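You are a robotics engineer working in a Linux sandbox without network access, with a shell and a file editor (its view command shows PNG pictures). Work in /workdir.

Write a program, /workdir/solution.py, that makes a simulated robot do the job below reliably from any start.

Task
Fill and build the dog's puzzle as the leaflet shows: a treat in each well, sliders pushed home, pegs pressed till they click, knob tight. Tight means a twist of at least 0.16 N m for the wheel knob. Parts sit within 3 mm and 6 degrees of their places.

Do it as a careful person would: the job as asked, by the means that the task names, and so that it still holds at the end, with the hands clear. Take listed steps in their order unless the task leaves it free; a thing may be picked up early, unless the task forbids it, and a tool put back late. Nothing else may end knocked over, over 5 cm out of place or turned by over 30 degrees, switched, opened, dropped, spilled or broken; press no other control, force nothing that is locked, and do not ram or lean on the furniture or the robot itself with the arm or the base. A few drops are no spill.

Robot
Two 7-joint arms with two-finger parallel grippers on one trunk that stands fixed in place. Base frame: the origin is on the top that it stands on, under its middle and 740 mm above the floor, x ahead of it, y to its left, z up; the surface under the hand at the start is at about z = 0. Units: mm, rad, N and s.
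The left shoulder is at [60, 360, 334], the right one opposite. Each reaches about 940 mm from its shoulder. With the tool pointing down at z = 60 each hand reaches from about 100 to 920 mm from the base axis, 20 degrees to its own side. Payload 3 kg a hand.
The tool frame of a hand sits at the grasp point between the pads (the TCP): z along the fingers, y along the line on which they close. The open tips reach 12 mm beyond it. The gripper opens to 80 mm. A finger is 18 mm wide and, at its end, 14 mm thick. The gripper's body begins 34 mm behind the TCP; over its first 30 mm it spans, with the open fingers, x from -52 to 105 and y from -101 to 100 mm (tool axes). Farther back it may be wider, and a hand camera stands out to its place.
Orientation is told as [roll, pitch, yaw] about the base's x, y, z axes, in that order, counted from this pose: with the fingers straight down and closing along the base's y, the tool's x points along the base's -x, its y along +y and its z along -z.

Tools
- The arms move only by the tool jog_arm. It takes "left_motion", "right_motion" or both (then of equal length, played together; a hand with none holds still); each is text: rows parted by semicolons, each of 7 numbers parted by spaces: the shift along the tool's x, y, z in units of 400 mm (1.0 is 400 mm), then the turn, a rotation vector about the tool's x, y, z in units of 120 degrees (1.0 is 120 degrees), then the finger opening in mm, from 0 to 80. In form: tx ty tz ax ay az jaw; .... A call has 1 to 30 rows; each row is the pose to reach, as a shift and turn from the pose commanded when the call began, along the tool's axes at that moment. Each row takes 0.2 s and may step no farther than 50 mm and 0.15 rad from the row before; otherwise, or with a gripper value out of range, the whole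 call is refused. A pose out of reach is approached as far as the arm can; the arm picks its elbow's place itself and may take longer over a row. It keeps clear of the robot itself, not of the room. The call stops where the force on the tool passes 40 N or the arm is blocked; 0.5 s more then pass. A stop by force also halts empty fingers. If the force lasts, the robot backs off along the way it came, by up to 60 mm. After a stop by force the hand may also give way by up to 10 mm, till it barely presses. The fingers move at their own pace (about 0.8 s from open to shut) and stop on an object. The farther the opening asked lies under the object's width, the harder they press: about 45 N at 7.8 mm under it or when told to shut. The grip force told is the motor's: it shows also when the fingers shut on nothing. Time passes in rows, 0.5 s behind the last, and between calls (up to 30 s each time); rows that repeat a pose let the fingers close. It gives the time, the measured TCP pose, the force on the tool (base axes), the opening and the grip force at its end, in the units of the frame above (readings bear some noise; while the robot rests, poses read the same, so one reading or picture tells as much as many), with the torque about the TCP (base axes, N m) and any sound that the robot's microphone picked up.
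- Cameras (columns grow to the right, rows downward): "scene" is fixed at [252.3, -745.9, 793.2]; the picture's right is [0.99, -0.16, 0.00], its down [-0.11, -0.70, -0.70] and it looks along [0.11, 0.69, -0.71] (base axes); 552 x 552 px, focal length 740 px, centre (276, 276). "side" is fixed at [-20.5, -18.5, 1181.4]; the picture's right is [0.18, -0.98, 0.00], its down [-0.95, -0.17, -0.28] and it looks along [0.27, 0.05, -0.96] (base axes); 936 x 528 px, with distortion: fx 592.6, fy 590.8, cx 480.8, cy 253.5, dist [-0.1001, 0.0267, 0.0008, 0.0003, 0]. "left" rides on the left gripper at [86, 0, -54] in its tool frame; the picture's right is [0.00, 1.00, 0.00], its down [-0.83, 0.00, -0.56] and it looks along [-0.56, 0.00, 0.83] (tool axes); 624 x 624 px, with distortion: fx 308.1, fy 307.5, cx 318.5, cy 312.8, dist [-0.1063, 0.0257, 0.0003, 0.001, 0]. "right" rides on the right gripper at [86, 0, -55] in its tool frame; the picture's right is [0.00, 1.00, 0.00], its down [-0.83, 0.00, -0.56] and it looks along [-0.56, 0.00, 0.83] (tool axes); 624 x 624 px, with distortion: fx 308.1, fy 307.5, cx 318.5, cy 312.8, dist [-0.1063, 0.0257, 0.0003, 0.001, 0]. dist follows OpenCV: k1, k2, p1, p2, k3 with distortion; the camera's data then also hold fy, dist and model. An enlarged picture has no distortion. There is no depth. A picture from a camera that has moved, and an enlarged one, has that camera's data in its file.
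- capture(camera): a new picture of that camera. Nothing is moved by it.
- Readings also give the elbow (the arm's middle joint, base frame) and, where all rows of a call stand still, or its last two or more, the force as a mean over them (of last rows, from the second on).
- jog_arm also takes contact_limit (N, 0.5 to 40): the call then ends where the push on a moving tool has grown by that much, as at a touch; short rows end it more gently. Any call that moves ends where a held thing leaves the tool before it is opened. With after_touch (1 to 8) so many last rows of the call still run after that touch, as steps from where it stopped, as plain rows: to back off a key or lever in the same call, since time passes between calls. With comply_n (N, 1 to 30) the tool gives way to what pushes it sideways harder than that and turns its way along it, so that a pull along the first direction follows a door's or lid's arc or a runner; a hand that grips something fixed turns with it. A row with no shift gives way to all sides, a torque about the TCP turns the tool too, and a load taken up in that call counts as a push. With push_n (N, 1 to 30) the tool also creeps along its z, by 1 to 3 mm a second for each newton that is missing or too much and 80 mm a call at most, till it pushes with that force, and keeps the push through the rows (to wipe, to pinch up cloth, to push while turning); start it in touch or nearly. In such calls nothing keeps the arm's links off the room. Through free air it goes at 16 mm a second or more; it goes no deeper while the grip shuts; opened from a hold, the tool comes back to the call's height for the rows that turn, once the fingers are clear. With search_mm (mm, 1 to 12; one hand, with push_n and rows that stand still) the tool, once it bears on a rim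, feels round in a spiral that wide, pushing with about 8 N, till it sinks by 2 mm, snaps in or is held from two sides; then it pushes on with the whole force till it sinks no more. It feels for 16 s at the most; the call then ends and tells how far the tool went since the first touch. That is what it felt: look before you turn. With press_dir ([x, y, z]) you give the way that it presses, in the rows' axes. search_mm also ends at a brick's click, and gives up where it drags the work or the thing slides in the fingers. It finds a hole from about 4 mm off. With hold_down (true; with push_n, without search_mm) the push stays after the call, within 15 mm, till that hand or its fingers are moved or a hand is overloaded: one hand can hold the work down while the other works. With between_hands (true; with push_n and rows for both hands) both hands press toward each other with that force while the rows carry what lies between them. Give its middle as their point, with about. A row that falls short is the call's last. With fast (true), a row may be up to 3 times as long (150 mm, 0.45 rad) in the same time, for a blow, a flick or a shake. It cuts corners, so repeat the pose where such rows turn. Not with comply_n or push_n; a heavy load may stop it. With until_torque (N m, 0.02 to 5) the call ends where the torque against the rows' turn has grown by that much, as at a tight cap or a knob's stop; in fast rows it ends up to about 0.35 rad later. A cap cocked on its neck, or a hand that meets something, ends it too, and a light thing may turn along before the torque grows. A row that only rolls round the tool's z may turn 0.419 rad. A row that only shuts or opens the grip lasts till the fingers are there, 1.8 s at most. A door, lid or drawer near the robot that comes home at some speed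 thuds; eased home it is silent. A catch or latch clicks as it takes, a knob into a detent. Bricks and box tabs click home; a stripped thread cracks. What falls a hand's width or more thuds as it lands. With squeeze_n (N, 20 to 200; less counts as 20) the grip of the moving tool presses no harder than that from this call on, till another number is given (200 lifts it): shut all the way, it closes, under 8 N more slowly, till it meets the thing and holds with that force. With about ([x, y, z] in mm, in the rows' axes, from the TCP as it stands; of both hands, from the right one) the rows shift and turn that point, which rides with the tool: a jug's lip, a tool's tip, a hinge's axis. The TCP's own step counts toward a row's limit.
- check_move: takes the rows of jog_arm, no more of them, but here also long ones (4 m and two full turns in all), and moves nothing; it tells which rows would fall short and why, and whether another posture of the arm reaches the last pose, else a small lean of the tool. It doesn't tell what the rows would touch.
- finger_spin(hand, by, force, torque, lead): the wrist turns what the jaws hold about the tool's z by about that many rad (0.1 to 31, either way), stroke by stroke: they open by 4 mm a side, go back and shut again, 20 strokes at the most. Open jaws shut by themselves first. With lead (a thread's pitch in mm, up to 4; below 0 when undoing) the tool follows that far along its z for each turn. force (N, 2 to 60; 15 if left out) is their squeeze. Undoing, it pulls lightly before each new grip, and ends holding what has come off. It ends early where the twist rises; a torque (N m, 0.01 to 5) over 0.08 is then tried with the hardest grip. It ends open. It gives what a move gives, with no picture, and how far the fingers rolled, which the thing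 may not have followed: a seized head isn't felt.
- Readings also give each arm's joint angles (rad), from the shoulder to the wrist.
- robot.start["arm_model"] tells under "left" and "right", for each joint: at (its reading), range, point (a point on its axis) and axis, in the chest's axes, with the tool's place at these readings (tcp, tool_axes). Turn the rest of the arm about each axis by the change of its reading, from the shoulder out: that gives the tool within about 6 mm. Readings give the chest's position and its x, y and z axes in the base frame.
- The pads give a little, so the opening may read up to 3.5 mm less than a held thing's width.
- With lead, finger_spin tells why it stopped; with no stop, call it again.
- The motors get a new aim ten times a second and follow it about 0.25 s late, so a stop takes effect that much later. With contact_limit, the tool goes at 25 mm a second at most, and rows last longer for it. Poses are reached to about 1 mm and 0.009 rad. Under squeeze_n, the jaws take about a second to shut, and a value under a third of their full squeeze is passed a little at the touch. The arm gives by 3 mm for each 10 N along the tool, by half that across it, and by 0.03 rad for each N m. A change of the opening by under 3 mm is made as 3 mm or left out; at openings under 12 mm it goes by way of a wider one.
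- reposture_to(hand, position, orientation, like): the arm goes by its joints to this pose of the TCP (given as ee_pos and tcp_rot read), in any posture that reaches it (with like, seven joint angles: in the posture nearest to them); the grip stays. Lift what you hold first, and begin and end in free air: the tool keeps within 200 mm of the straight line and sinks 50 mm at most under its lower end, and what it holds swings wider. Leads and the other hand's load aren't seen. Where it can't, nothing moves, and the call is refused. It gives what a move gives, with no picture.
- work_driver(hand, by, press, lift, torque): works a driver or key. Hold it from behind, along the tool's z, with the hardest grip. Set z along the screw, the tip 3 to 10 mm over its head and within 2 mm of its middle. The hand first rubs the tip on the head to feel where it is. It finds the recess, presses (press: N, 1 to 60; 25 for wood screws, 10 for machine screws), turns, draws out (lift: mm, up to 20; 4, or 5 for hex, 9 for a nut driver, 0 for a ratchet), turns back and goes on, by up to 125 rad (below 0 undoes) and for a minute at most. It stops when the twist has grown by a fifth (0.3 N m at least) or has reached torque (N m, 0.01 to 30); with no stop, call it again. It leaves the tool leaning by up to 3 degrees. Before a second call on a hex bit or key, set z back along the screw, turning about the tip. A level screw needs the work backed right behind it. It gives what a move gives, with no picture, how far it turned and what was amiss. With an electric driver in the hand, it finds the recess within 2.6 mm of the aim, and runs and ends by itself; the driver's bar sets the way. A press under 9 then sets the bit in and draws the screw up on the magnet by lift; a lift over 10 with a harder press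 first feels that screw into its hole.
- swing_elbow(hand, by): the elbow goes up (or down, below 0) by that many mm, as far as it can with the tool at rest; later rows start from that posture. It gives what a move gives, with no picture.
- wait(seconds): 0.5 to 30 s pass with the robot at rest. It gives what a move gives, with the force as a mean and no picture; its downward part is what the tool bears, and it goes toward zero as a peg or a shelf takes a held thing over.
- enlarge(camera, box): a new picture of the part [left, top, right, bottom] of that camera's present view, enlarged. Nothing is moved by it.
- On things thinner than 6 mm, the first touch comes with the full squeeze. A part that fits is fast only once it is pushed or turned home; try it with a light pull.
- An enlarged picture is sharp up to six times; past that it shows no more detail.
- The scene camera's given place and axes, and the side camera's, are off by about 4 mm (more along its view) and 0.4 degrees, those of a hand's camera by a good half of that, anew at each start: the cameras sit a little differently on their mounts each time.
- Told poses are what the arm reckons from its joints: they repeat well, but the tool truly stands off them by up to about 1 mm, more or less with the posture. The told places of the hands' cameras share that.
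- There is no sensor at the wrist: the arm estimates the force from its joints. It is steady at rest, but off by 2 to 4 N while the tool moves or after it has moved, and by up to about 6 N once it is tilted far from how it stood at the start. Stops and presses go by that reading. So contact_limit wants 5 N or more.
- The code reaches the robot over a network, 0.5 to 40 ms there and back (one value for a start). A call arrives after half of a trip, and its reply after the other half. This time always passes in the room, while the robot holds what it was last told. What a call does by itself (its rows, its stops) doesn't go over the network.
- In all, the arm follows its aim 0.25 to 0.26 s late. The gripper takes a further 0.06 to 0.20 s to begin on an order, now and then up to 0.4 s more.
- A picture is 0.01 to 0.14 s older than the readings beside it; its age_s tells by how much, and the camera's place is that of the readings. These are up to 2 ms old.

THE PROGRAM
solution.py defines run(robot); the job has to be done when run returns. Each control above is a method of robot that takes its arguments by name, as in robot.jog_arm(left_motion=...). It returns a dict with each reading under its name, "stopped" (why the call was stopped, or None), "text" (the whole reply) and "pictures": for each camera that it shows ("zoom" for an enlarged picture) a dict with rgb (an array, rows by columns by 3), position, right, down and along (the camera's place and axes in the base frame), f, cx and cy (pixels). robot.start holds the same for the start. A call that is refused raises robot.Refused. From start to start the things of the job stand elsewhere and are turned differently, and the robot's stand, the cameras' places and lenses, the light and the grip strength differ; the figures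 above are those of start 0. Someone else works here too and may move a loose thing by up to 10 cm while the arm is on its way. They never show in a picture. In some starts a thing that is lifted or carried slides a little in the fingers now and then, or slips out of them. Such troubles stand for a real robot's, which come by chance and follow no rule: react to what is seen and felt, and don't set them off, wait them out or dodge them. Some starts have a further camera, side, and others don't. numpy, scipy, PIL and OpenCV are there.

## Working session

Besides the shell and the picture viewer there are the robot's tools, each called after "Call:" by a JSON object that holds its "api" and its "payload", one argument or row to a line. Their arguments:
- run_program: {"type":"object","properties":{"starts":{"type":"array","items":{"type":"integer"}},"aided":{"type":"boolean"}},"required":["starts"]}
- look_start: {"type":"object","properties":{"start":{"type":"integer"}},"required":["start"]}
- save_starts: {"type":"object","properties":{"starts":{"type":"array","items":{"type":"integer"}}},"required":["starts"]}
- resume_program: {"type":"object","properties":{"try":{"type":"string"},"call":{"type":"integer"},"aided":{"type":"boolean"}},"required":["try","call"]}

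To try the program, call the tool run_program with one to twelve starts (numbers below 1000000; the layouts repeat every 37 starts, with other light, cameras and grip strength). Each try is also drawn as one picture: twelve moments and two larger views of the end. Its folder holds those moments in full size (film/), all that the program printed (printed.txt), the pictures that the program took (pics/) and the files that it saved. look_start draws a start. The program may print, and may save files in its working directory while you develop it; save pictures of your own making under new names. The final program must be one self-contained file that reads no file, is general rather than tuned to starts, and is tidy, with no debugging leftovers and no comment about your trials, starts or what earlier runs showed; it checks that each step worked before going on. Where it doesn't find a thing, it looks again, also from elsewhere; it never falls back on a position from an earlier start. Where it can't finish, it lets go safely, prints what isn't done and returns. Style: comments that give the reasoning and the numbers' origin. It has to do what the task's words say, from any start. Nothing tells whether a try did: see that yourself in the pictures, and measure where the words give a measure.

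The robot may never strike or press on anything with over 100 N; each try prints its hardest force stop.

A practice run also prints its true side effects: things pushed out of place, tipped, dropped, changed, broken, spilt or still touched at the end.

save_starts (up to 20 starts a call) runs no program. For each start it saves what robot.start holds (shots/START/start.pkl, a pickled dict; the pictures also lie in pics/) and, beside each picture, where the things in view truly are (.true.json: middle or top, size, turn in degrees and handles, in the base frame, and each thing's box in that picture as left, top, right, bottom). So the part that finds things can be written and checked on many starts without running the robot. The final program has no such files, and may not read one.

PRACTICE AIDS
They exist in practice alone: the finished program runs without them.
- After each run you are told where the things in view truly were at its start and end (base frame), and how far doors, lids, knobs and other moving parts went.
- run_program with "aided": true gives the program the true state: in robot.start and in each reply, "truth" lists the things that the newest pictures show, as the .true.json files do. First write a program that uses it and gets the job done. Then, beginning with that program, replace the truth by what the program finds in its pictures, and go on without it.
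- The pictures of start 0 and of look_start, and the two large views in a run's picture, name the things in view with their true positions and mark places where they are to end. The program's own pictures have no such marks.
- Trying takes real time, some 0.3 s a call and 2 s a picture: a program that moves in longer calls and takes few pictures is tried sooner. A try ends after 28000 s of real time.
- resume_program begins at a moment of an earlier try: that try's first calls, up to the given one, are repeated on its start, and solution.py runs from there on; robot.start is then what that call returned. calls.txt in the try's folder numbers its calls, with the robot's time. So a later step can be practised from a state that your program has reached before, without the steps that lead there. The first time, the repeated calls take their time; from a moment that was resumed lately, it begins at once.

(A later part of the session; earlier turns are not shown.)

```bash
cd /workdir; cat src/d_view.py src/e_colour.py
```

```text
# ---------------------------------------------------------------------------------------------
# Pictures, and fitting a shape's edges to them
# ---------------------------------------------------------------------------------------------

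def box(xs, ys, zs):
    return np.array([[x, y, z] for x in xs for y in ys for z in zs], float)


def finger_blocks(gap):
    """Corner points of the fingers' parts in the tool frame, for an opening."""
    blocks = []
    for side in (-1, 1):
        for block in (box((-9, 9), (0.5, 14), (-9, 11.5)),
                      np.vstack([box((-9, 9), (6, 16), (-9,)), box((-11, 11), (12, 28), (-36,))])):
            blocks.append((block + [0, gap / 2, 0]) * [1, side, 1])
    return blocks


@dataclass
class Pose:
    """Where a shape's own frame lies."""
    middle: np.ndarray
    axes: np.ndarray

    def to_base(self, points):
        return self.middle + np.asarray(points, float) @ self.axes.T

    def to_own(self, points):
        return (points - self.middle) @ self.axes

    def moved(self, twist):
        return Pose(self.middle + twist[:3], turn(twist[3:]) @ self.axes)

    def seen_from(self, other):
        return Pose(other.to_own(self.middle), other.axes.T @ self.axes)

    def carried_by(self, other):
        return Pose(other.to_base(self.middle), other.axes @ self.axes)

    @property
    def tilt(self):
        return math.acos(np.clip(self.axes[2, 2], -1, 1))

    @property
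    def yaw(self):
        return heading(self.axes[:, 0])


class View:
    """A hand camera's picture, with the hand's pose and the correction of the camera's mount."""

    def __init__(self, picture, tool, gap, mount):
        self.rgb, self.tool, self.gap = picture["rgb"], tool, gap
        self.focal = np.array([picture["f"], picture.get("fy") or picture["f"]], float)
        self.centre = np.array([picture["cx"], picture["cy"]], float)
        self.dist = np.zeros(5) if picture.get("dist") is None else np.array(picture["dist"])
        told = np.array([picture[key] for key in ("right", "down", "along")], float).T
        self.told = Pose(np.array(picture["position"], float), told)
        self.seat(mount)
        # Logarithms make an edge count alike in light and shade; the 12 damps the grain in the
        # dark. Red against green counts double, as it parts the treats from the wood.
        red, green, blue = np.log(self.rgb.astype(np.float32) + 12).transpose(2, 0, 1)
        tones = np.dstack([(red + 2 * green + blue) / 4, 2 * (red - green), blue - green])
        self.tones = cv2.GaussianBlur(tones, (0, 0), 0.8)
        self.free = self.beside_the_hand()
        self.labels = None  # each pixel's material, once the wood's tone is known

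    def seat(self, mount):
        """Applies a correction (shift and turn, in tool axes) to the told camera pose."""
        self.camera = self.told.moved((mount.reshape(2, 3) @ self.tool.axes.T).ravel())

    def project(self, points):
        own = self.camera.to_own(np.asarray(points, float))
        x, y = np.moveaxis(own[..., :2] / np.maximum(own[..., 2:], 1), -1, 0)
        k1, k2, p1, p2, k3 = self.dist
        r2 = np.minimum(x * x + y * y, 3.0)  # the lens model holds up to the picture's corners
        gain = 1 + r2 * (k1 + r2 * (k2 + r2 * k3))
        bent = np.stack([x * gain + 2 * p1 * x * y + p2 * (r2 + 2 * x * x),
                         y * gain + p1 * (r2 + 2 * y * y) + 2 * p2 * x * y], -1)
        return self.centre + self.focal * bent

    def on_level(self, pixels, height):
        """Where the rays of these pixels meet a height."""
        bent = ((np.reshape(pixels, (-1, 1, 2)) - self.centre) / self.focal).astype(float)
        flat = cv2.undistortPoints(bent, np.eye(3), self.dist)[:, 0]
        rays = np.hstack([flat, np.ones((len(flat), 1))]) @ self.camera.axes.T
        return self.camera.middle + rays * (
            (height - self.camera.middle[2]) / np.minimum(rays[:, 2:], -1e-3))

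    def scale(self, point):
        """Pixels for a millimetre at this point."""
        return self.focal[0] / max(self.camera.to_own(point)[2], 30)

    def cover(self, mask, points, value=1):
        """Paints the outline of a convex body into a mask."""
        pixels = np.clip(self.project(points), -5000, 5000).astype(np.float32)
        cv2.fillConvexPoly(mask, np.round(cv2.convexHull(pixels) * 8).astype(np.int32), value,
                           shift=3)

    def beside_the_hand(self):
        mask = np.ones(self.rgb.shape[:2], np.uint8)
        for block in finger_blocks(self.gap):
            self.cover(mask, self.tool.to_base(block), 0)
        mask[max(0, int(self.project(self.tool.to_base([22, 40, -34]))[1])):] = 0  # the palm
        size = 2 * round(1.5 * self.scale(self.tool.middle)) + 1
        return cv2.erode(mask, np.ones((size, size), np.uint8), borderValue=1)

    def sample(self, image, pixels):
        """Image values at pixels (any array that ends in 2); 0 outside the picture."""
        grid = np.ascontiguousarray(pixels, np.float32).reshape(-1, pixels.shape[-2], 2)
        values = cv2.remap(image, grid, None, cv2.INTER_LINEAR)
        return values.reshape(pixels.shape[:-1] + image.shape[2:])

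    def shows(self, points):
        return self.sample(self.free, self.project(np.atleast_2d(points))) > 0


class Probes:
    """Lines across a shape's predicted edges in one view, with the edge strength along them."""

    COUNT = 41

    def __init__(self, view, shape, pose, reach, covers=(), above=-20.0):
        own, tangents = shape.edges(pose.to_own(view.camera.middle))
        points = pose.to_base(own)
        pixels = view.project(points)
        along = view.project(points + 0.1 * tangents @ pose.axes.T) - pixels
        along /= np.linalg.norm(along, axis=1, keepdims=True) + 1e-9
        free = view.free.copy()
        free[:4], free[-4:], free[:, :4], free[:, -4:] = 0, 0, 0, 0
        for body in covers:
            view.cover(free, body, 0)
        seen = (view.sample(free, pixels) > 0) & (points[:, 2] > above)
        self.view = view
        self.own, self.points, self.pixels = own[seen], points[seen], pixels[seen]
        self.normals = along[seen, ::-1] * [-1, 1]
        self.step = max(0.4, 2 * reach * view.scale(pose.middle) / (self.COUNT - 1))
        self.strength = np.zeros((0, self.COUNT))
        if seen.any():
            self.strength = self.measure(along[seen], free)

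    def measure(self, along, free):
        offsets = (np.arange(self.COUNT) - self.COUNT // 2) * self.step
        lines = self.pixels[:, None] + offsets[:, None] * self.normals[:, None]
        tones = sum(self.view.sample(self.view.tones, lines + side * along[:, None])
                    for side in (-1.5, 0, 1.5)) / 3
        slope = np.linalg.norm(np.gradient(tones, axis=1), axis=2) / min(self.step, 1.5)
        slope *= self.view.sample(free, lines) > 0
        # Each clear edge becomes a peak near 1, whatever its contrast; the wood's grain and
        # the picture's noise, with slopes of about 0.01 a pixel, stay low.
        nearby = ndimage.maximum_filter1d(slope, 2 * math.ceil(3 / self.step) + 1, axis=1)
        return (slope / (nearby + 1e-6)) ** 2 * nearby ** 2 / (nearby ** 2 + 0.025 ** 2)

    def rates(self, middle, twists):
        """How many steps each edge point moves along its line for each twist."""
        shifts = twists[:, None, :3] + np.cross(twists[:, None, 3:], self.points - middle)
        moved = self.view.project(self.points + 0.01 * shifts) - self.pixels
        return np.einsum("kij,ij->ik", moved, self.normals) / (0.01 * self.step)

    def nearest_peaks(self, width):
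        """Offset (steps) and strength of the edge within this many pixels of the prediction."""
        middle, rows = self.COUNT // 2, np.arange(len(self.strength))
        closeness = np.exp(-0.5 * ((np.arange(self.COUNT) - middle) * self.step / width) ** 2)
        index = np.clip((self.strength * closeness).argmax(1), 1, self.COUNT - 2)
        for _ in range(3):
            before, at, after = (self.strength[rows, index + k] for k in (-1, 0, 1))
            index = np.clip(index + (after > at) - (before > np.maximum(at, after)), 1,
                            self.COUNT - 2)
        before, at, after = (self.strength[rows, index + k] for k in (-1, 0, 1))
        fraction = np.clip((before - after) / (2 * np.minimum(before - 2 * at + after, -1e-6)),
                           -1, 1)
        return index + fraction - middle, at * closeness[index]


def shifts(*directions):
    return [np.r_[direction, 0, 0, 0] for direction in directions]


def swings(*directions):
    return [np.r_[0, 0, 0, direction] for direction in directions]


def vote(strength, rates, spread, random):
    """The change of pose that most edge points agree on, by narrowing random draws."""
    rows, middle = np.arange(len(strength)), strength.shape[1] // 2
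    mean = np.zeros(rates.shape[1])
    for blur in (2.0, 1.4, 1.0, 0.6):
        smooth = ndimage.gaussian_filter1d(strength, blur, axis=1)
        smooth[:, [0, -1]] = smooth.mean()
        draws = random.multivariate_normal(mean, spread, 300, method="cholesky")
        draws[0] = mean
        index = np.clip(np.rint(draws @ rates.T).astype(int) + middle, 0, 2 * middle)
        scores = smooth[rows, index].mean(1) - 0.002 * (draws ** 2).sum(1)
        best = draws[np.argsort(-scores)[:25]]
        mean = best[:4].mean(0)
        spread = 0.1 * spread + (best - mean).T @ (best - mean) / len(best)
    return mean


def fit(views, shape, pose, twists, reaches=(5.0, 2.0), covers=(), above=-20.0):
    """Moves the pose along the twists (each one likely step) till its edges meet the pictures'.

    Edges behind the covers (convex bodies) or sunk below a height are left out. Gives the pose
    and a score from 0 to 1: the share of edge points that lie on an edge.
    """
    twists, random = np.array(twists, float), np.random.default_rng(0)
    for reach in (*reaches, None, None):
        probes = [Probes(view, shape, pose, reach or 1.5, covers, above) for view in views]
        rates = np.vstack([p.rates(pose.middle, twists) for p in probes if len(p.points)]
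                          or [np.zeros((0, len(twists)))])
        if len(rates) < 20:
            return pose, 0.0
        if reach:
            spread = np.linalg.inv(rates.T @ rates / len(rates) / 6 ** 2 + np.eye(len(twists)))
            change = vote(np.vstack([p.strength for p in probes]), rates, spread, random)
        else:
            peaks = [p.nearest_peaks(max(1.2, 0.35 * p.view.scale(pose.middle))) for p in probes]
            offsets, weights = (np.concatenate(part) for part in zip(*peaks))
            weighted = rates.T * weights
            change = np.linalg.solve(weighted @ rates + 4 * np.eye(len(twists)), weighted @ offsets)
        pose = pose.moved(change @ twists)
    return pose, float(weights.mean())


X_AXIS, Y_AXIS = np.eye(3)[:2]
LEVEL_FREEDOM = shifts(3 * X_AXIS, 3 * Y_AXIS) + swings(0.02 * UP)


def fit_board(views, board, covers=()):
    """The board's pose and score near a guess.

    A board that is shifted along its rails still matches half of its edges, so a fit that
    isn't plainly good is begun again from all round.
    """
    best = fit(views, BOARD, board, LEVEL_FREEDOM, (6, 2), covers)
    for angle in np.arange(8) * math.pi / 4:
        if best[1] < 0.68:
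            start = Pose(board.middle + 10 * level(angle), board.axes)
            trial = fit(views, BOARD, start, LEVEL_FREEDOM, (8, 3), covers)
            best = trial if trial[1] > best[1] + 0.02 else best
    return best


def calibrate(views, board):
    """The error of a camera's mount, and the board's pose, from views of the board.

    Seen at several yaws of the hand, an error of the mount swings round with the hand while
    the board stays, so the two can be told apart.
    """
    matches = []
    for view in views:
        view.seat(np.zeros(6))
        freedom = shifts(*2.5 * np.eye(3)) + swings(*0.008 * np.eye(3))
        pose, _ = fit([view], BOARD, fit_board([view], board)[0], freedom)
        probes = Probes(view, BOARD, pose, 1.5)
        offsets, weights = probes.nearest_peaks(1.2)
        found = probes.pixels + (offsets * probes.step)[:, None] * probes.normals
        matches.append((view, probes.own, probes.normals, found, np.sqrt(weights)))

    def placed(values):
        return board.moved(np.r_[values[6:8], 0, 0, 0, values[8]])

    def misses(values):
        parts = [values[:6] / np.repeat([2.5, 0.004], 3)]  # the size of error that is stated
        for view, own, normals, found, weights in matches:
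            view.seat(values[:6])
            away = view.project(placed(values).to_base(own)) - found
            parts.append(weights * np.einsum("ij,ij->i", away, normals))
        return np.concatenate(parts)

    scale = np.r_[np.repeat([1, 0.004], 3), 1, 1, 0.004]
    values = least_squares(misses, np.zeros(9), x_scale=scale, loss="soft_l1").x
    for view in views:
        view.seat(values[:6])
        pose, score = fit([view], BOARD, placed(values), LEVEL_FREEDOM, ())
        if score < 0.55 or apart(pose.middle, placed(values).middle) > 1.5:
            raise Trouble("the views of the board don't agree")
    return values[:6], placed(values)


# ---------------------------------------------------------------------------------------------
# Colours
# ---------------------------------------------------------------------------------------------

# Each material from light to shade: log brightness, red less green, blue less green, all
# counted from the table's wood, which takes out a camera's exposure and colour cast.
MATERIALS = {
    "wood": [(0.35, -0.11, 0.08), (-0.2, 0.04, -0.04), (-1.4, 0.14, -0.03)],
    "treat": [(0.0, 0.17, -0.03), (-0.9, 0.38, -0.16), (-1.5, 0.55, 0.12)],
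    "rack": [(-0.45, 0.15, 0.08), (-1.4, 0.27, 0.05)],
    "orange": [(0.15, 0.2, -0.2), (-0.6, 0.55, -0.6), (-1.5, 0.9, -0.3)],
    "red": [(-0.3, 0.7, 0.3), (-1.5, 1.35, 0.2)],
    "yellow": [(0.4, -0.16, -0.5), (-0.3, 0.02, -1.05), (-1.1, 0.2, -0.9)],
    "blue": [(-0.2, -0.5, 0.85), (-0.9, -0.7, 1.0), (-1.5, -0.45, 0.8)],
    "purple": [(-0.1, 0.05, 0.85), (-0.6, 0.28, 1.2), (-1.3, 0.4, 1.1)],
    "teal": [(0.1, -0.6, 0.38), (-0.4, -1.2, 0.38), (-1.4, -1.1, 0.38), (-2.0, -0.6, 0.38)],
    "black": [(-0.9, -0.18, 0.35), (-2.4, -0.22, 0.37)],
    "pale": [(0.75, -0.26, 0.39), (-0.4, -0.18, 0.32), (0.4, -0.2, 0.26), (-0.2, -0.13, 0.17)],
}
TONE_STEP = np.array([0.1, 0.02, 0.03])  # about the scatter of one material's tones
TONE_LOW, TONE_HIGH = np.array([-3.0, -1.5, -1.4]), np.array([1.0, 1.6, 1.5])


def material_table():
    """The nearest material (from 1 up) for each cell of tones."""
    seeds = np.zeros(((TONE_HIGH - TONE_LOW) / TONE_STEP + 1).astype(int), np.uint8)
    for number, path in enumerate(MATERIALS.values(), 1):
        for a, b in zip(path, path[1:]):
            cells = np.rint((np.linspace(a, b, 50) - TONE_LOW) / TONE_STEP).astype(int)
            seeds[tuple(cells.T)] = number
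    nearest = ndimage.distance_transform_edt(seeds == 0, return_distances=False,
                                             return_indices=True)
    return seeds[tuple(nearest)]


MATERIAL_TABLE = material_table()


def wood_tone(view):
    """The median tone of the table top, or None where too little of it shows."""
    pixels = np.mgrid[0:view.free.shape[1]:6, 0:view.free.shape[0]:6].reshape(2, -1).T
    tones = view.tones[pixels[:, 1], pixels[:, 0]] / [1, 2, 1]
    x, y, _ = view.on_level(pixels, 0).T
    wood = ((0 < x) & (x < 750) & (abs(y) < 600) & (view.free[pixels[:, 1], pixels[:, 0]] > 0)
            & (abs(tones[:, 1] - 0.28) < 0.18) & (tones[:, 2] < -0.25))  # as any camera shows it
    return np.median(tones[wood], axis=0) if wood.mean() > 0.15 else None


def label_materials(view, wood):
    """Each pixel's material; 0 where the hand is in the way."""
    tones = np.clip(view.tones / [1, 2, 1] - wood, TONE_LOW, TONE_HIGH - TONE_STEP)
    cells = np.rint((tones - TONE_LOW) / TONE_STEP).astype(np.int16)
    return MATERIAL_TABLE[cells[..., 0], cells[..., 1], cells[..., 2]] * view.free


def made_of(labels, *names):
    numbers = [list(MATERIALS).index(name) + 1 for name in names]
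    return np.isin(labels, numbers).astype(np.uint8)
```

```bash
cd /workdir; cat src/f_find.py src/g_scene.py
```

```text
# ---------------------------------------------------------------------------------------------
# Finding a part in a picture
# ---------------------------------------------------------------------------------------------

@dataclass(eq=False)
class Kind:
    """A sort of loose part."""
    name: str
    count: int
    shape: Shape
    materials: tuple  # its own, then those that it may pass for where it shines or is shaded
    grip: float  # the height above its foot at which the pads are to bear
    widths: tuple  # there, along its own x, and along y too if it is not round
    tilts: tuple = ()  # the turns (degrees, about its own x and y) at which it can also lie
    period: float = 0.0  # the turn about its axis after which it looks the same; 0 for any

    @property
    def lying(self):
        """The tilt at which it lies on its side, if it is round and can."""
        tilts = [x for x, _ in self.tilts if 90 <= x < 180 and not self.period]
        return math.radians(tilts[0]) if tilts else None

    def rests(self):
        """The axes of all the ways it may lie, in steps that the edge fit can bridge."""
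        upright = np.arange(0, self.period - 0.01, math.radians(15)) if self.period else [0]
        found = [turn_z(yaw) for yaw in upright]
        for tilt in self.tilts:
            yaws = np.arange(0, 6.2, math.radians(15)) if tilt[0] < 180 else [0]
            found += [turn_z(yaw) @ turn(np.radians([*tilt, 0])) for yaw in yaws]
        return found

    def resting(self, place, axes, floor):
        """The pose over this place with the lowest point on the floor."""
        depth = -(self.shape.hull @ axes[2]).min()
        return Pose(np.array([place[0], place[1], floor + depth]), axes)


# A treat may also lean on an edge. A fallen cone or slider lies on its rim and its head, which
# gives the odd angles.
KINDS = {kind.name: kind for kind in [
    Kind("wheel", 1, WHEEL, ("pale",), 14.5, (29.8,), (), 2 * math.pi),
    Kind("slider", 2, SLIDER, ("orange", "treat"), 16.5, (14, 25.6), ((115, 0), (0, 124)),
         math.pi),
    Kind("red cone", 1, CONE, ("red", "orange", "treat"), 30, (21.8,), ((106, 0),)),
    Kind("yellow cone", 1, CONE, ("yellow",), 30, (21.8,), ((106, 0),)),
    Kind("blue cone", 1, CONE, ("blue",), 30, (21.8,), ((106, 0),)),
    Kind("knob", 1, KNOB, ("purple",), 11, (33.6,), ((90, 0), (180, 0))),
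    Kind("treat", 8, TREAT, ("treat", "orange", "red"), 11, (22,), ((35, 0), (90, 0), (180, 0))),
    Kind("peg", 2, PEG, ("pale",), 23, (18,), ((90, 0), (180, 0))),
    Kind("collar", 1, COLLAR, ("black",), 8.5, (24,), ((90, 0),)),
]}


@dataclass(eq=False)
class Thing:
    kind: Kind
    pose: Pose

    def bodies(self):
        """Its convex pieces."""
        return [self.pose.to_base(piece) for piece in self.kind.shape.slices]

    @property
    def foot(self):
        return self.pose.to_base(self.kind.shape.hull)[:, 2].min()

    def outline(self, view):
        mask = np.zeros_like(view.free)
        for body in self.bodies():
            view.cover(mask, body)
        if self.kind.shape.window is not None:
            view.cover(mask, self.pose.to_base(self.kind.shape.window), 0)
        return mask & view.free


def centroid(mask):
    moments = cv2.moments(mask, True)
    return np.array([moments["m10"], moments["m01"]]) / max(moments["m00"], 1)


def patch_near(view, kind, guess):
    """The pixels of a kind's colours round the guess, following their middle a little way."""
    scale, centre = view.scale(guess), view.project(guess)
    size = np.ones((max(1, round(scale)),) * 2, np.uint8)
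    mask = cv2.morphologyEx(made_of(view.labels, *kind.materials), cv2.MORPH_OPEN, size)
    reach = np.linalg.norm(kind.shape.hull, axis=1).max() + 2
    for slack in (6, 3, 1):
        disc = np.zeros_like(mask)
        cv2.circle(disc, [int(value) for value in centre], int((reach + slack) * scale), 1, -1)
        patch = mask & disc
        centre = centroid(patch) if patch.any() else centre
    return patch


def overlap(outline, patch):
    return cv2.countNonZero(outline & patch) / max(cv2.countNonZero(outline | patch), 1)


def refine(view, thing, floors):
    """Fits a thing's edges and sets it on the nearest of the floors. Gives the edge score."""
    kind, pose = thing.kind, thing.pose
    sight = unit(pose.middle - view.camera.middle)
    across = unit(np.cross(UP, pose.axes[:, 2]) + 1e-6 * X_AXIS)
    flat = abs(pose.axes[2, 2]) > 0.999
    turns = swings(0.2 * UP) if kind.period or not flat else []
    if kind.name == "treat":
        turns = swings(0.25 * across, 0.25 * np.cross(pose.axes[:, 2], across))
    level_shifts = shifts(2 * X_AXIS, 2 * Y_AXIS)
    thing.pose, _ = fit([view], kind.shape, pose, level_shifts + shifts(5 * sight) + turns,
                        (4.0, 2.0))
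    if kind.name == "treat" and abs(thing.pose.axes[2, 2]) > math.cos(0.2):
        thing.pose.axes, turns = pose.axes if flat else np.eye(3), []
    # Only its size tells how far off it is, to 1 % or so: only from close by does that
    # outweigh the likeliest floor.
    doubt = 0.025 * np.linalg.norm(pose.middle - view.camera.middle)
    floor = min(floors, key=lambda height: abs(height - thing.foot) + doubt * (height != floors[0]))
    thing.pose.middle = thing.pose.middle + sight * (floor - thing.foot) / sight[2]
    thing.pose, score = fit([view], kind.shape, thing.pose, level_shifts + turns, ())
    return score


def locate(view, kind, guess, floors, least, known=None):
    """The thing of this kind near the guess in an enlarged view, or None.

    Each way it may lie is laid over the patch of its colour, and those that match best have
    their edges fitted. A pose that is known from an earlier look is tried first. The product of
    edge score and overlap has to reach the least that is asked.
    """
    patch = patch_near(view, kind, guess)
    if not patch.any():
        return None
    centre, trials = centroid(patch), []
    for axes in ([known.axes] if known else []) + kind.rests():
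        thing = Thing(kind, kind.resting(guess, axes, floors[0]))
        for _ in range(2):
            seen, wanted = view.on_level([centroid(thing.outline(view)), centre],
                                         thing.pose.middle[2])
            thing.pose.middle = thing.pose.middle + np.clip(wanted - seen, -25, 25)
        trials.append((overlap(thing.outline(view), patch), thing))
    first = [trials.pop(0)] if known or not kind.period else []
    best, best_score = None, 0.0
    for rank, (_, thing) in enumerate(first + sorted(trials, key=lambda trial: -trial[0])[:16]):
        edges = refine(view, thing, floors)
        thing.edges, thing.cover = edges, overlap(thing.outline(view), patch)
        score = edges * thing.cover
        if score > best_score + 0.01:
            best, best_score = thing, score
        if best_score > 0.62 or (rank > 6 and kind.name != "treat"):
            break
    return best if best_score > least else None


# ---------------------------------------------------------------------------------------------
# The table, seen from above
# ---------------------------------------------------------------------------------------------

CELL = 3.0
CORNER = np.array([-90.0, -930.0])  # the maps cover all that the arms can reach
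MAP = np.stack(np.broadcast_arrays(np.arange(CORNER[0], 930, CELL)[:, None],
                                   np.arange(CORNER[1], 930, CELL), 0.0), -1)


def from_above(view, height, hidden=()):
    """A view's materials on the map, as if all lay at this height; 0 where it doesn't see."""
    labels = view.labels.copy()
    for body in hidden:
        view.cover(labels, body, 0)
    points = MAP + height * UP
    labels = cv2.remap(labels, view.project(points).astype(np.float32), None, cv2.INTER_NEAREST)
    away = points - view.camera.middle
    return labels * (np.hypot(away[..., 0], away[..., 1]) < -2 * away[..., 2])  # up to 63 degrees


def stencil(half_x, half_y=None, yaw=0.0):
    """A filter for a disc or an oblong: the mean inside, less that in a 12 mm rim round it."""
    count = math.ceil((math.hypot(half_x, half_y or 0) + 15) / CELL)
    x, y = np.mgrid[-count:count + 1, -count:count + 1] * CELL
    if half_y is None:
        outside = np.hypot(x, y) - half_x
    else:
        c, s = math.cos(yaw), math.sin(yaw)
        outside = np.maximum(abs(c * x + s * y) - half_x, abs(c * y - s * x) - half_y)
    inner, rim = outside <= 0, (outside > 3) & (outside <= 15)
    return (inner / inner.sum() - rim / rim.sum()).astype(np.float32)


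def best_oblong(image, half_x, half_y, yaws):
    """The score, place and yaw of the oblong that stands out most in a map."""
    best = (-1.0, None, None)
    for yaw in yaws:
        scores = cv2.filter2D(image.astype(np.float32), -1, stencil(half_x, half_y, yaw),
                              borderType=cv2.BORDER_CONSTANT)
        cell = np.unravel_index(scores.argmax(), scores.shape)
        if scores[cell] > best[0]:
            best = (scores[cell], MAP[cell], yaw)
    return best


def merged(views, height, materials, hidden=()):
    """On the map, 1 where the views see these materials and -1 where any of them sees wood.

    Wood wins, since a tall thing hides a different stretch of it from each viewpoint.
    """
    maps = np.array([from_above(view, height, hidden) for view in views])
    return np.where(made_of(maps, "wood").any(0), -1, made_of(maps, *materials).any(0))


def drum(x, y, radius, top):
    return np.vstack([circle(x, y, z, radius)[0] for z in (0, top)])


TALL = 250.0  # whatever reaches this height counts as endless
# The robot's own parts that stand on the table: the mast's foot, plate and pole, and each
# arm's column with its base plate.
ROBOT_BODIES = [drum(0, 0, 54, 60), box((-115, 76), (-30, 30), (0, 110)),
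                box((-90, 22), (-24, 24), (0, TALL)),
                *(drum(60, y, 84, TALL) for y in (-360, 360)),
                *(box((-90, 60), (y - 105, y + 105), (0, 110)) for y in (-360, 360))]


def board_bodies():
    bodies = [BOARD.hull, drum(*POST, 4.5, POST_TOP)]
    for x in CHANNELS:
        bodies.append(box((x - 26, x + 26), (84, 89), (0, 40.6)))
        for side in (-1, 1):
            bodies += [box((x + side * 20.6, x + side * 26), (-91, 5), (0, 37.5)),
                       box((x + side * 15.3, x + side * 26), (4, 89), (0, 40.6))]
    return bodies


BOARD_BODIES = board_bodies()


class Scene:
    """What is known of the things on the table."""

    def __init__(self):
        self.table = None  # on the map
        self.board = None  # a Pose with its origin on the table top
        self.pad = self.rack = None
        self.leaflet = []
        self.loose = []
        self.placed = {}  # the name of a place -> the Thing there, in the board's frame

    def placed_things(self):
        return [Thing(thing.kind, thing.pose.carried_by(self.board))
                for thing in self.placed.values()]

    def board_bodies(self):
        return [self.board.to_base(body) for body in BOARD_BODIES] + [
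            body for thing in self.placed_things() for body in thing.bodies()]

    def bodies(self, without=None):
        flats = [pose.to_base(box(*zip(shape.hull.min(0), shape.hull.max(0))))
                 for pose, shape in ((self.pad, PAD), (self.rack, RACK)) if pose]
        return ROBOT_BODIES + self.leaflet + flats + self.board_bodies() + [
            body for thing in self.loose if thing is not without for body in thing.bodies()]

    def missing(self, kind):
        known = self.loose + list(self.placed.values())
        return kind.count - sum(thing.kind is kind for thing in known)

    def twin(self, thing):
        """Whether a thing that is already known takes up the same room."""
        return any(np.linalg.norm(other.pose.middle - thing.pose.middle) < 12
                   for other in self.loose + self.placed_things() if other.kind is thing.kind)

    def floors(self, place):
        """The heights that a thing may rest on here, the likeliest first."""
        def over(pose, shape):
            return pose and (abs(pose.to_own(place)[:2]) < shape.hull.max(0)[:2]).all()

        if over(self.board, BOARD):
            return [BOARD_TOP, BOARD_TOP + 6]  # the wheel and the rails are about 6 mm high
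        if over(self.rack, RACK):
            return [RACK.height, 8.7, 0.0]
        # The pad and the collar, on which a treat may sit, are both about 8.7 mm thick.
        return [8.7, 0.0] if over(self.pad, PAD) else [0.0, 8.7]

    def find_table(self, views):
        """The table is the convex hull of the largest stretch of wood."""
        wood = (merged(views, 0, ()) < 0).astype(np.uint8)
        wood = cv2.morphologyEx(wood, cv2.MORPH_OPEN, np.ones((15, 15), np.uint8))
        stretches = cv2.findContours(wood, cv2.RETR_EXTERNAL, cv2.CHAIN_APPROX_SIMPLE)[0]
        large = [stretch for stretch in stretches if cv2.contourArea(stretch) * CELL ** 2 > 4e4]
        if not large:
            raise Trouble("the table is not seen")
        self.table = cv2.fillConvexPoly(np.zeros_like(wood), cv2.convexHull(np.vstack(large)), 1)

    def fit_board(self, views, board, covers=()):
        """The board's pose and score, fitted with all that stands on it masked out."""
        covers = [*covers, *(board.to_base(body) for thing in self.placed.values()
                             for body in thing.bodies() if thing.kind.name != "treat")]
        return fit_board(views, board, covers)

    def find_board(self, views, covers=()):
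        """Looks for the board anywhere; its wells and rails tell which way round it lies."""
        teal = merged(views, BOARD_TOP, ("teal",), covers) * self.table
        strength, place, yaw = best_oblong(teal, 155, 105, np.radians(np.arange(0, 180, 5)))
        board, score = max((self.fit_board(views, Pose(place, turn_z(yaw + flip)), covers)
                            for flip in (0, math.pi)), key=lambda fitted: fitted[1])
        if strength < 0.6 or score < 0.3:
            raise Trouble("the board is not seen")
        self.board = board

    def find_leaflet(self, views):
        """The leaflet is a card of 420 by 297 mm that leans back at 55 degrees."""
        card = merged(views, 0, ("pale", "teal"), ROBOT_BODIES + self.board_bodies())
        strength, place, yaw = best_oblong(card * self.table, 60, 210,
                                           np.radians(np.arange(-30, 31, 3)))
        foot = Pose(place - 60 * level(yaw), turn_z(yaw))
        self.leaflet = [foot.to_base(box((x - 8, 190), (-220, 220), (0, (x + 10) * 1.43)))
                        for x in range(0, 170, 10)] if strength > 0.8 else []

    def find_flat(self, views, shape, material):
        hidden = ROBOT_BODIES + self.leaflet + self.board_bodies()
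        image = merged(views, shape.height, (material,), hidden) * self.table
        strength, place, yaw = best_oblong(image, *shape.hull.max(0)[:2],
                                           np.radians(np.arange(0, 180, 6)))
        start = Pose(place + shape.height / 2 * UP, turn_z(yaw))
        return fit(views, shape, start, LEVEL_FREEDOM, (8, 3))[0] if strength > 1.0 else None

    def find_fixtures(self, views):
        """The leaflet, the pad and the pegs' rack take no part, but are in the hands' way."""
        self.find_leaflet(views)
        self.pad = self.find_flat(views, PAD, "pale") or self.pad
        self.rack = self.find_flat(views, RACK, "rack") or self.rack

    def sightings(self, view, kind, on_board):
        """Places where a view shows a patch like this kind's, the clearest first."""
        known = self.loose + [t for t in self.placed_things() if t.kind.name != "wheel"]
        hidden = ROBOT_BODIES + self.leaflet + [body for t in known for body in t.bodies()]
        if not on_board:
            hidden += self.board_bodies()
        if self.pad and "pale" in kind.materials:
            hidden.append(self.pad.to_base(PAD.hull))
        height = kind.shape.height / 2
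        materials = kind.materials if kind.name == "slider" else kind.materials[:1]  # it shines
        image = made_of(from_above(view, height, hidden), *materials)
        scores = cv2.filter2D(image.astype(np.float32), -1, stencil(kind.shape.radius))
        scores *= cv2.erode(self.table, np.ones((9, 9), np.uint8))
        places = []
        while scores.max() > (0.2 if kind.name == "collar" else 0.35):  # the collar is a ring
            row, column = np.unravel_index(scores.argmax(), scores.shape)
            cv2.circle(scores, (int(column), int(row)), int(1.6 * kind.shape.radius / CELL), 0, -1)
            pixel = view.project(MAP[row, column] + height * UP)
            places.append(view.on_level(pixel, height + self.floors(MAP[row, column])[0])[0])
        return places

    def forget_gone(self, view):
        """Drops the things in whose place the view shows the bare table or pad."""
        for thing in list(self.loose):
            if view.shows(thing.pose.to_base(thing.kind.shape.hull[::8])).mean() > 0.9:
                labels = view.labels[thing.outline(view) > 0]
                bare = ("wood",) if "pale" in thing.kind.materials else ("wood", "pale")
                own = made_of(labels, *thing.kind.materials)
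                if len(labels) > 50 and made_of(labels, *bare).mean() > 0.7 and own.mean() < 0.1:
                    self.loose.remove(thing)
```

```bash
cd /workdir; cat src/h_plan.py
```

```text
# ---------------------------------------------------------------------------------------------
# The hand, and choosing how it takes and puts a thing
# ---------------------------------------------------------------------------------------------

def spread(low, high):
    """Values 6 mm apart at most, so that not even the post slips between a hand's points."""
    return np.linspace(low, high, math.ceil((high - low) / 6) + 1)


# Points on the gripper (tool axes), from its stated span and the heights at which it meets the
# table when leaning: palm, flanks, the box on its back, the camera with its stem, the wrist.
HAND_BODY = np.vstack([
    box(spread(-22, 22), spread(-101, 101), (-34,)),
    box((-28, 28), spread(-101, 101), (-48,)),
    box((-32, 32), spread(-101, 101)[::2], (-64, -100)),
    box(spread(-52, -32), spread(-50, 50), (-48,)),
    box((-52,), spread(-50, 50)[::2], (-64, -100)),
    box(spread(34, 70), (-9, 0, 9), (-68,)),
    *(box((x,), spread(-21, 21), (z,)) for x, z in
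      ((73, -68), (79, -64), (85, -60), (91, -56), (98, -52), (105, -62), (112, -75))),
    *(circle(0, 0, z, radius)[0] for z, radius in ((-130, 55), (-180, 62), (-240, 62))),
])


def finger_points(width, opening):
    """Points all over where the fingers pass between this width and this opening."""
    ys = spread(width / 2, opening / 2 + 14)
    side = np.vstack([box(spread(-9, 9), ys, (12,)), box((-9, 9), ys, (6, 0, -9)),
                      *(box(spread(-11, 11), ys + out, (z,)) for z, out in ((-16, 7), (-25, 12)))])
    return np.vstack([side, side * [1, -1, 1]])


class Hand(Arm):
    """An arm with its camera and what it holds."""

    def __init__(self, link, name):
        super().__init__(link, name)
        self.side = np.sign(self.chain.shoulder[1])
        self.mount = np.zeros(6)
        self.wood = np.array([4.8, 0.27, -0.43])  # the middle of what cameras show, till measured
        self.load = None  # a Thing in the tool's frame
        self.width = 0.0  # of the load, where it is gripped
        self.parked = False

    @property
    def tool(self):
        return Pose(self.position, self.axes)

    @property
    def carried(self):
        return Thing(self.load.kind, self.load.pose.carried_by(self.tool))

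    def covers(self):
        return self.carried.bodies() if self.load else []

    def developed(self, picture, measure_wood=False):
        view = View(picture, self.tool, self.gap, self.mount)
        wood = wood_tone(view) if measure_wood else None
        self.wood = self.wood if wood is None else wood
        view.labels = label_materials(view, self.wood)
        return view

    def look(self, measure_wood=False):
        reply = self.link.call("capture", camera=self.name)
        return self.developed(reply["pictures"][self.name], measure_wood)

    def zoom(self, view, point, shape):
        """An enlarged picture round a point of a view just taken, with room for a shape."""
        size = min(view.free.shape)
        reach = np.linalg.norm(shape.hull, axis=1).max() + 18
        half = int(np.clip(reach * view.scale(point), size / 12, size / 2))  # sharp up to 6 times
        u, v = np.clip(view.project(point), half, size - half).astype(int).tolist()
        reply = self.link.call("enlarge", camera=self.name,
                               box=[u - half, v - half, u + half, v + half])
        return self.developed(reply["pictures"]["zoom"])


MARGINS = (2, 4, 8, 15)  # sideways room round the hand; things are located to about 1 mm
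MARGIN_COSTS = np.array([1.5, 0.6, 0.2, 0.0])[:, None]


class Relief:
    """The height of whatever stands at each millimetre of the table, widened by each margin."""

    def __init__(self, bodies):
        heights = np.zeros([int(count * CELL) for count in MAP.shape[:2]], np.uint8)
        for body in sorted(bodies, key=lambda body: body[:, 2].max()):
            outline = cv2.convexHull(np.rint(body[:, 1::-1] - CORNER[::-1]).astype(np.int32))
            cv2.fillConvexPoly(heights, outline, min(math.ceil(body[:, 2].max() - 0.1), 255))
        self.maps = []
        for growth in np.diff([0, *MARGINS]):
            disc = cv2.getStructuringElement(cv2.MORPH_ELLIPSE, (2 * int(growth) + 1,) * 2)
            heights = cv2.dilate(heights, disc)
            self.maps.append(heights)

    def lowest(self, positions, axes, points):
        """For each margin and tool pose, the TCP height at which these points would touch."""
        offsets = np.einsum("nij,mj->inm", axes, points, optimize=True)
        rows, columns = (np.clip(offsets[k] + positions[:, k, None] - CORNER[k] + 0.5, 0, size - 1)
                         .astype(np.int32) for k, size in enumerate(self.maps[0].shape))
        return np.array([(heights[rows, columns] - offsets[2]).max(1) for heights in self.maps])


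@dataclass
class Stance:
    """A hand's pose at the work. It gets there straight down from a height, with a first look."""
    hand: Hand
    tool: Pose
    hover: float
    width: float
    roll: float  # the last joint's angle
    cost: float

    @property
    def above(self):
        return Pose(np.array([*self.tool.middle[:2], self.hover]), self.tool.axes)

    @property
    def effort(self):
        """A small charge for the time to get there, which also keeps a plan from wavering."""
        turned = abs(self.roll - self.hand.read("joint angles")[6])
        return 0.5 if self.hand.parked else 0.1 * turned + 0.15 * (not self.is_near())

    def is_near(self):
        """Whether the hand is above it already, within 15 mm and 0.15 rad."""
        return (apart(self.hand.position, self.tool.middle) < 15
                and abs(self.hand.position[2] - self.hover) < 30
                and np.linalg.norm(rotvec_of(self.hand.axes.T @ self.tool.axes)) < 0.15)


@dataclass
class Goal:
    """Where a thing is to be let go."""
    foot: np.ndarray
    yaw: float = None  # None for any
    tilt: float = 0.0
    heading: float = None  # of the axis of a thing that lies; None for any
    slack: float = 0.5  # how much higher it may be let go
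    slop: float = 0.0  # how far askew (rad) it may be let go
    leans: tuple = (-0.9, 1.1)


@dataclass
class Plan:
    """How a thing is taken, for its goal or for a stopover."""
    cost: float
    grip: Stance
    stop: Goal = None
    square: bool = True  # whether the pads meet it squarely, at a width that is known


APPROACH, RELEASE = 10.0, 7.0  # how much wider than the thing the fingers stand open
YAWS = np.radians(np.arange(0, 360, 15))
# Past these leans the camera or the box on the gripper's back would touch the table first.
GRIP_LEANS = np.radians([0, 15, 30, 42, 50, 55, -15, -28])


class Planner:
    """Weighs the ways to move one thing: with room, little lean and joints off their limits."""

    def __init__(self, scene, hands, refused, thing=None):
        self.scene, self.hands, self.refused = scene, hands, refused
        self.relief = Relief(scene.bodies(without=thing))

    def stances(self, hand, positions, axes, width, opening, slack, load=None):
        """Stances for the tool poses that work, each raised by up to its slack; else None."""
        positions, axes = np.array(positions, float), np.array(axes)
        lowest = np.maximum(
            self.relief.lowest(positions, axes, finger_points(width, opening)) + 1.4,
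            self.relief.lowest(positions, axes, HAND_BODY) + 2 + np.array(MARGINS)[:, None] / 4)
        rises = np.maximum(0, lowest - positions[:, 2])
        costs = np.where(rises <= slack, MARGIN_COSTS + 0.1 * rises, np.inf)
        positions[:, 2] += np.take_along_axis(rises, costs.argmin(0)[None], 0)[0]
        # From 60 mm up the work lies in the middle of the picture, clear of the fingers.
        hovers = np.maximum(positions[:, 2] + 60, np.minimum(lowest[2], 120) + 15)
        if load:
            hanging = self.relief.lowest(positions, axes, np.vstack(load.bodies())[::4])
            hovers = np.maximum(hovers, hanging[-1] + 15)
        found = [None] * len(positions)
        chosen = np.flatnonzero(np.isfinite(costs.min(0)))
        if len(chosen):
            above = np.column_stack([positions[chosen, :2], hovers[chosen]])
            joints, margins = hand.chain.solve(np.vstack([positions[chosen], above]),
                                               np.tile(axes[chosen], (2, 1, 1)))
            for k, roll, margin in zip(chosen, joints[:, 6], margins.reshape(2, -1).min(0)):
                tool = Pose(positions[k], axes[k])
                if margin > 0.06 and not self.was_refused(hand, tool):
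                    cost = (costs[:, k].min() + abs(yaw_and_lean(axes[k])[1])
                            + 4 * max(0, 0.3 - margin))
                    found[k] = Stance(hand, tool, hovers[k], width, roll, cost)
        return found

    def was_refused(self, hand, tool):
        return any(old.hand is hand and apart(old.tool.middle, tool.middle) < 25
                   and np.trace(old.tool.axes.T @ tool.axes) > 2.9 for old in self.refused)

    def grips(self, thing):
        """All ways to grip a thing square to its axis, the best first."""
        kind, pose = thing.kind, thing.pose
        axis, height = pose.axes[:, 2], kind.grip
        if len(kind.widths) > 1:
            lines = [([heading(line)], width) for line, width in zip(pose.axes.T, kind.widths)
                     if abs(line[2]) < 0.1]
        else:
            upright = abs(axis[2]) > 0.99
            lines = [(YAWS[:12] if upright else [heading(np.cross(UP, axis))], kind.widths[0])]
        if axis[2] < -0.9:  # on its head
            axis, height = -axis, min(height, 14)
        contact = pose.middle + (height - kind.shape.height / 2) * axis
        found = []
        for headings, width in lines:
            axes = np.array([attitude(line + quarter, lean) for line in headings
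                             for quarter in (-math.pi / 2, math.pi / 2) for lean in GRIP_LEANS])
            # The pads bear 6 mm from their tips. Where a corner would reach farther towards
            # the thing's foot, onto a disc or a shoulder, the grip moves up by as much.
            reach = -6 * axes[:, :, 2] @ axis + 9 * abs(axes[:, :, 0] @ axis)
            positions = contact - 6 * axes[:, :, 2] + np.maximum(0, reach - 6)[:, None] * axis
            tips = positions[:, 2] + 12 * axes[:, 2, 2] - 9 * abs(axes[:, 2, 0])
            slack = np.maximum(0, contact[2] - 3 - tips)
            for hand in self.hands:
                found += filter(None, self.stances(hand, positions, axes, width, width + APPROACH,
                                                   slack))
        for stance in found:
            stance.cost += stance.effort
        return sorted(found, key=lambda stance: stance.cost)

    def puts(self, hand, load, width, goal):
        """All ways to let go of a load at the goal. The hand's lean sets the load's tilt."""
        axis = load.pose.axes[:, 2]
        slant = math.atan2(-axis[0], -axis[2])  # from upright, with the fingers straight down
        found = []
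        for tilt in {goal.tilt, -goal.tilt}:
            wanted = wrap(tilt - slant)
            lean = np.clip(wanted, *goal.leans)
            if abs(wanted - lean) > goal.slop:
                continue
            yaws = YAWS
            if goal.yaw is not None:
                own = heading(attitude(0, lean) @ load.pose.axes[:, 0])
                yaws = goal.yaw - own + np.arange(0, 6.2, load.kind.period)
            elif goal.heading is not None:
                yaws = [goal.heading - heading(attitude(0, lean) @ axis)]
            axes = [attitude(yaw, lean) for yaw in yaws]
            positions = [load.kind.resting(goal.foot, tool @ load.pose.axes, goal.foot[2]).middle
                         - tool @ load.pose.middle for tool in axes]
            for stance in filter(None, self.stances(hand, positions, axes, width, width + RELEASE,
                                                    goal.slack, load)):
                stance.cost += 3 * abs(wanted - lean)
                found.append(stance)
        return found

    def pairs(self, thing, grips, goal, every=False):
        """Grips and puts that go together, as (cost, grip, put, load), the best first."""
        found, known, bound = [], {}, math.inf
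        for grip in grips:
            if grip.cost > bound and not every:
                break
            load = Thing(thing.kind, thing.pose.seen_from(grip.tool))
            key = (grip.hand.name, *load.pose.middle.round(), *load.pose.axes[:, 2].round(2),
                   *(load.pose.axes[:, 0].round(2) if thing.kind.period else ()))
            if key not in known:
                known[key] = self.puts(grip.hand, load, grip.width, goal)
            for put in known[key]:
                found.append((grip.cost + put.cost + 0.05 * abs(put.roll - grip.roll), grip, put,
                              load))
                bound = min(bound, found[-1][0])
        return sorted(found, key=lambda pair: pair[0])

    def spots(self, kind, near):
        """Free places on the table to put a thing down between two grips, the best first."""
        free = (self.relief.maps[0][::int(CELL), ::int(CELL)] == 0) & (self.scene.table > 0)
        room = cv2.distanceTransform(free.astype(np.uint8), cv2.DIST_L2, 5) * CELL
        room -= kind.shape.radius
        costs = np.linalg.norm(MAP - near * [1, 1, 0], axis=2) - 5 * np.minimum(room, 80)
        for hand in self.hands:  # both hands should reach it, fingers down
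            radius = np.linalg.norm((MAP - hand.chain.shoulder)[..., :2], axis=2)
            costs += 3 * np.maximum(0, abs(radius - 550) - 190)
        costs[(room < 25) | (MAP[..., 0] < 150)] = np.inf
        for _ in range(12):
            if np.isinf(costs.min()):
                return
            place = MAP[np.unravel_index(costs.argmin(), costs.shape)]
            yield place
            costs[np.linalg.norm(MAP - place, axis=2) < 70] = np.inf

    def stopovers(self, kind, tilt, near):
        """Goals on the table: upright, where the kind stands safely, or lying if it lies now."""
        for place in self.spots(kind, near):
            if kind.name != "peg":
                # A treat tips back onto its foot from 53 degrees, a cone from 40.
                slop = {TREAT: 0.6, CONE: 0.4}.get(kind.shape, 0.1)
                yield Goal(place + 0.5 * UP, slack=3, slop=slop, leans=(-0.5, 0.9))
            if kind.name == "peg" or (tilt > 1.3 and kind.lying):
                yield Goal(place + 0.5 * UP, tilt=kind.lying, slack=3, slop=0.1, leans=(-0.5, 0.95))

    def plan(self, thing, goal, direct_only=False):
        """The best plan to bring a thing to the goal, or None.

        Where no grip serves both ends, the thing is first put down where one does, turned as
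        needed and within reach of the other hand.
        """
        grips = self.grips(thing)
        direct = self.pairs(thing, grips, goal)
        best = Plan(*direct[0][:2]) if direct else None
        if direct_only or not grips or (best and best.cost < 3.5):
            return best
        kind, nearer, tried = thing.kind, None, 0
        for stop in self.stopovers(kind, thing.pose.tilt, (thing.pose.middle + goal.foot) / 2):
            headings = set()
            for cost, grip, put, load in self.pairs(thing, grips, stop, every=stop.tilt > 0):
                axes = put.tool.axes @ load.pose.axes
                direction = round(heading(axes[:, 2]) / 0.26) if stop.tilt else 0
                if direction in headings or (best and cost + 1.5 > best.cost):
                    continue
                headings.add(direction)
                axes = axes if stop.tilt else turn_z(heading(axes[:, 0]))
                onward = self.plan(Thing(kind, kind.resting(stop.foot, axes, 0)), goal, True)
                aimed = replace(stop, heading=heading(axes[:, 2])) if stop.tilt else stop
                if onward and (not best or cost + onward.cost + 1.5 < best.cost):
                    best = Plan(cost + onward.cost + 1.5, grip, aimed)
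                elif not nearer and stop.tilt < thing.pose.tilt - 0.5:
                    nearer = Plan(cost, grip, aimed)  # a thing on its head takes two stopovers
            tried += bool(best)
            if tried >= 2:
                break
        return best or nearer

    def rescue(self, thing):
        """The plan to pinch a hemmed-in thing any way round and set it down in the open."""
        middle = np.array([*thing.pose.middle[:2], thing.foot + 15])  # tips 3 mm off the floor
        low = np.vstack([body[body[:, 2] < middle[2] + 10] for body in thing.bodies()]) - middle
        grips = []
        for yaw in YAWS + heading(thing.pose.axes[:, 2]):
            along, across = (low @ turn_z(yaw)).T[:2]
            # The pinch is safest where the two pads first touch at points that face each other.
            one, other = (along[abs(across - end) < 0.7] for end in (across.min(), across.max()))
            skew = max(0, one.min() - other.max(), other.min() - one.max())
            # The pads are 18 mm wide, so they still hold when set 5 mm to one side.
            offsets = box((0, -5, 5), ((across.min() + across.max()) / 2,), (0,))
            for hand in self.hands:
                found = self.stances(hand, middle + offsets @ turn_z(-yaw), [attitude(yaw)] * 3,
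                                     np.ptp(across), np.ptp(across) + APPROACH, 1.0)
                grips += [replace(stance, cost=stance.cost + stance.effort + skew / 8 + 0.3 * off)
                          for stance, off in zip(found, (0, 1, 1)) if stance]
        grips.sort(key=lambda stance: stance.cost)
        for place in self.spots(thing.kind, thing.pose.middle):
            stop = Goal(place + 0.5 * UP, slack=3, slop=math.pi, leans=(0, 0))
            for cost, grip, _, _ in self.pairs(thing, grips, stop):
                return Plan(cost, grip, stop, square=False)
        return None
```

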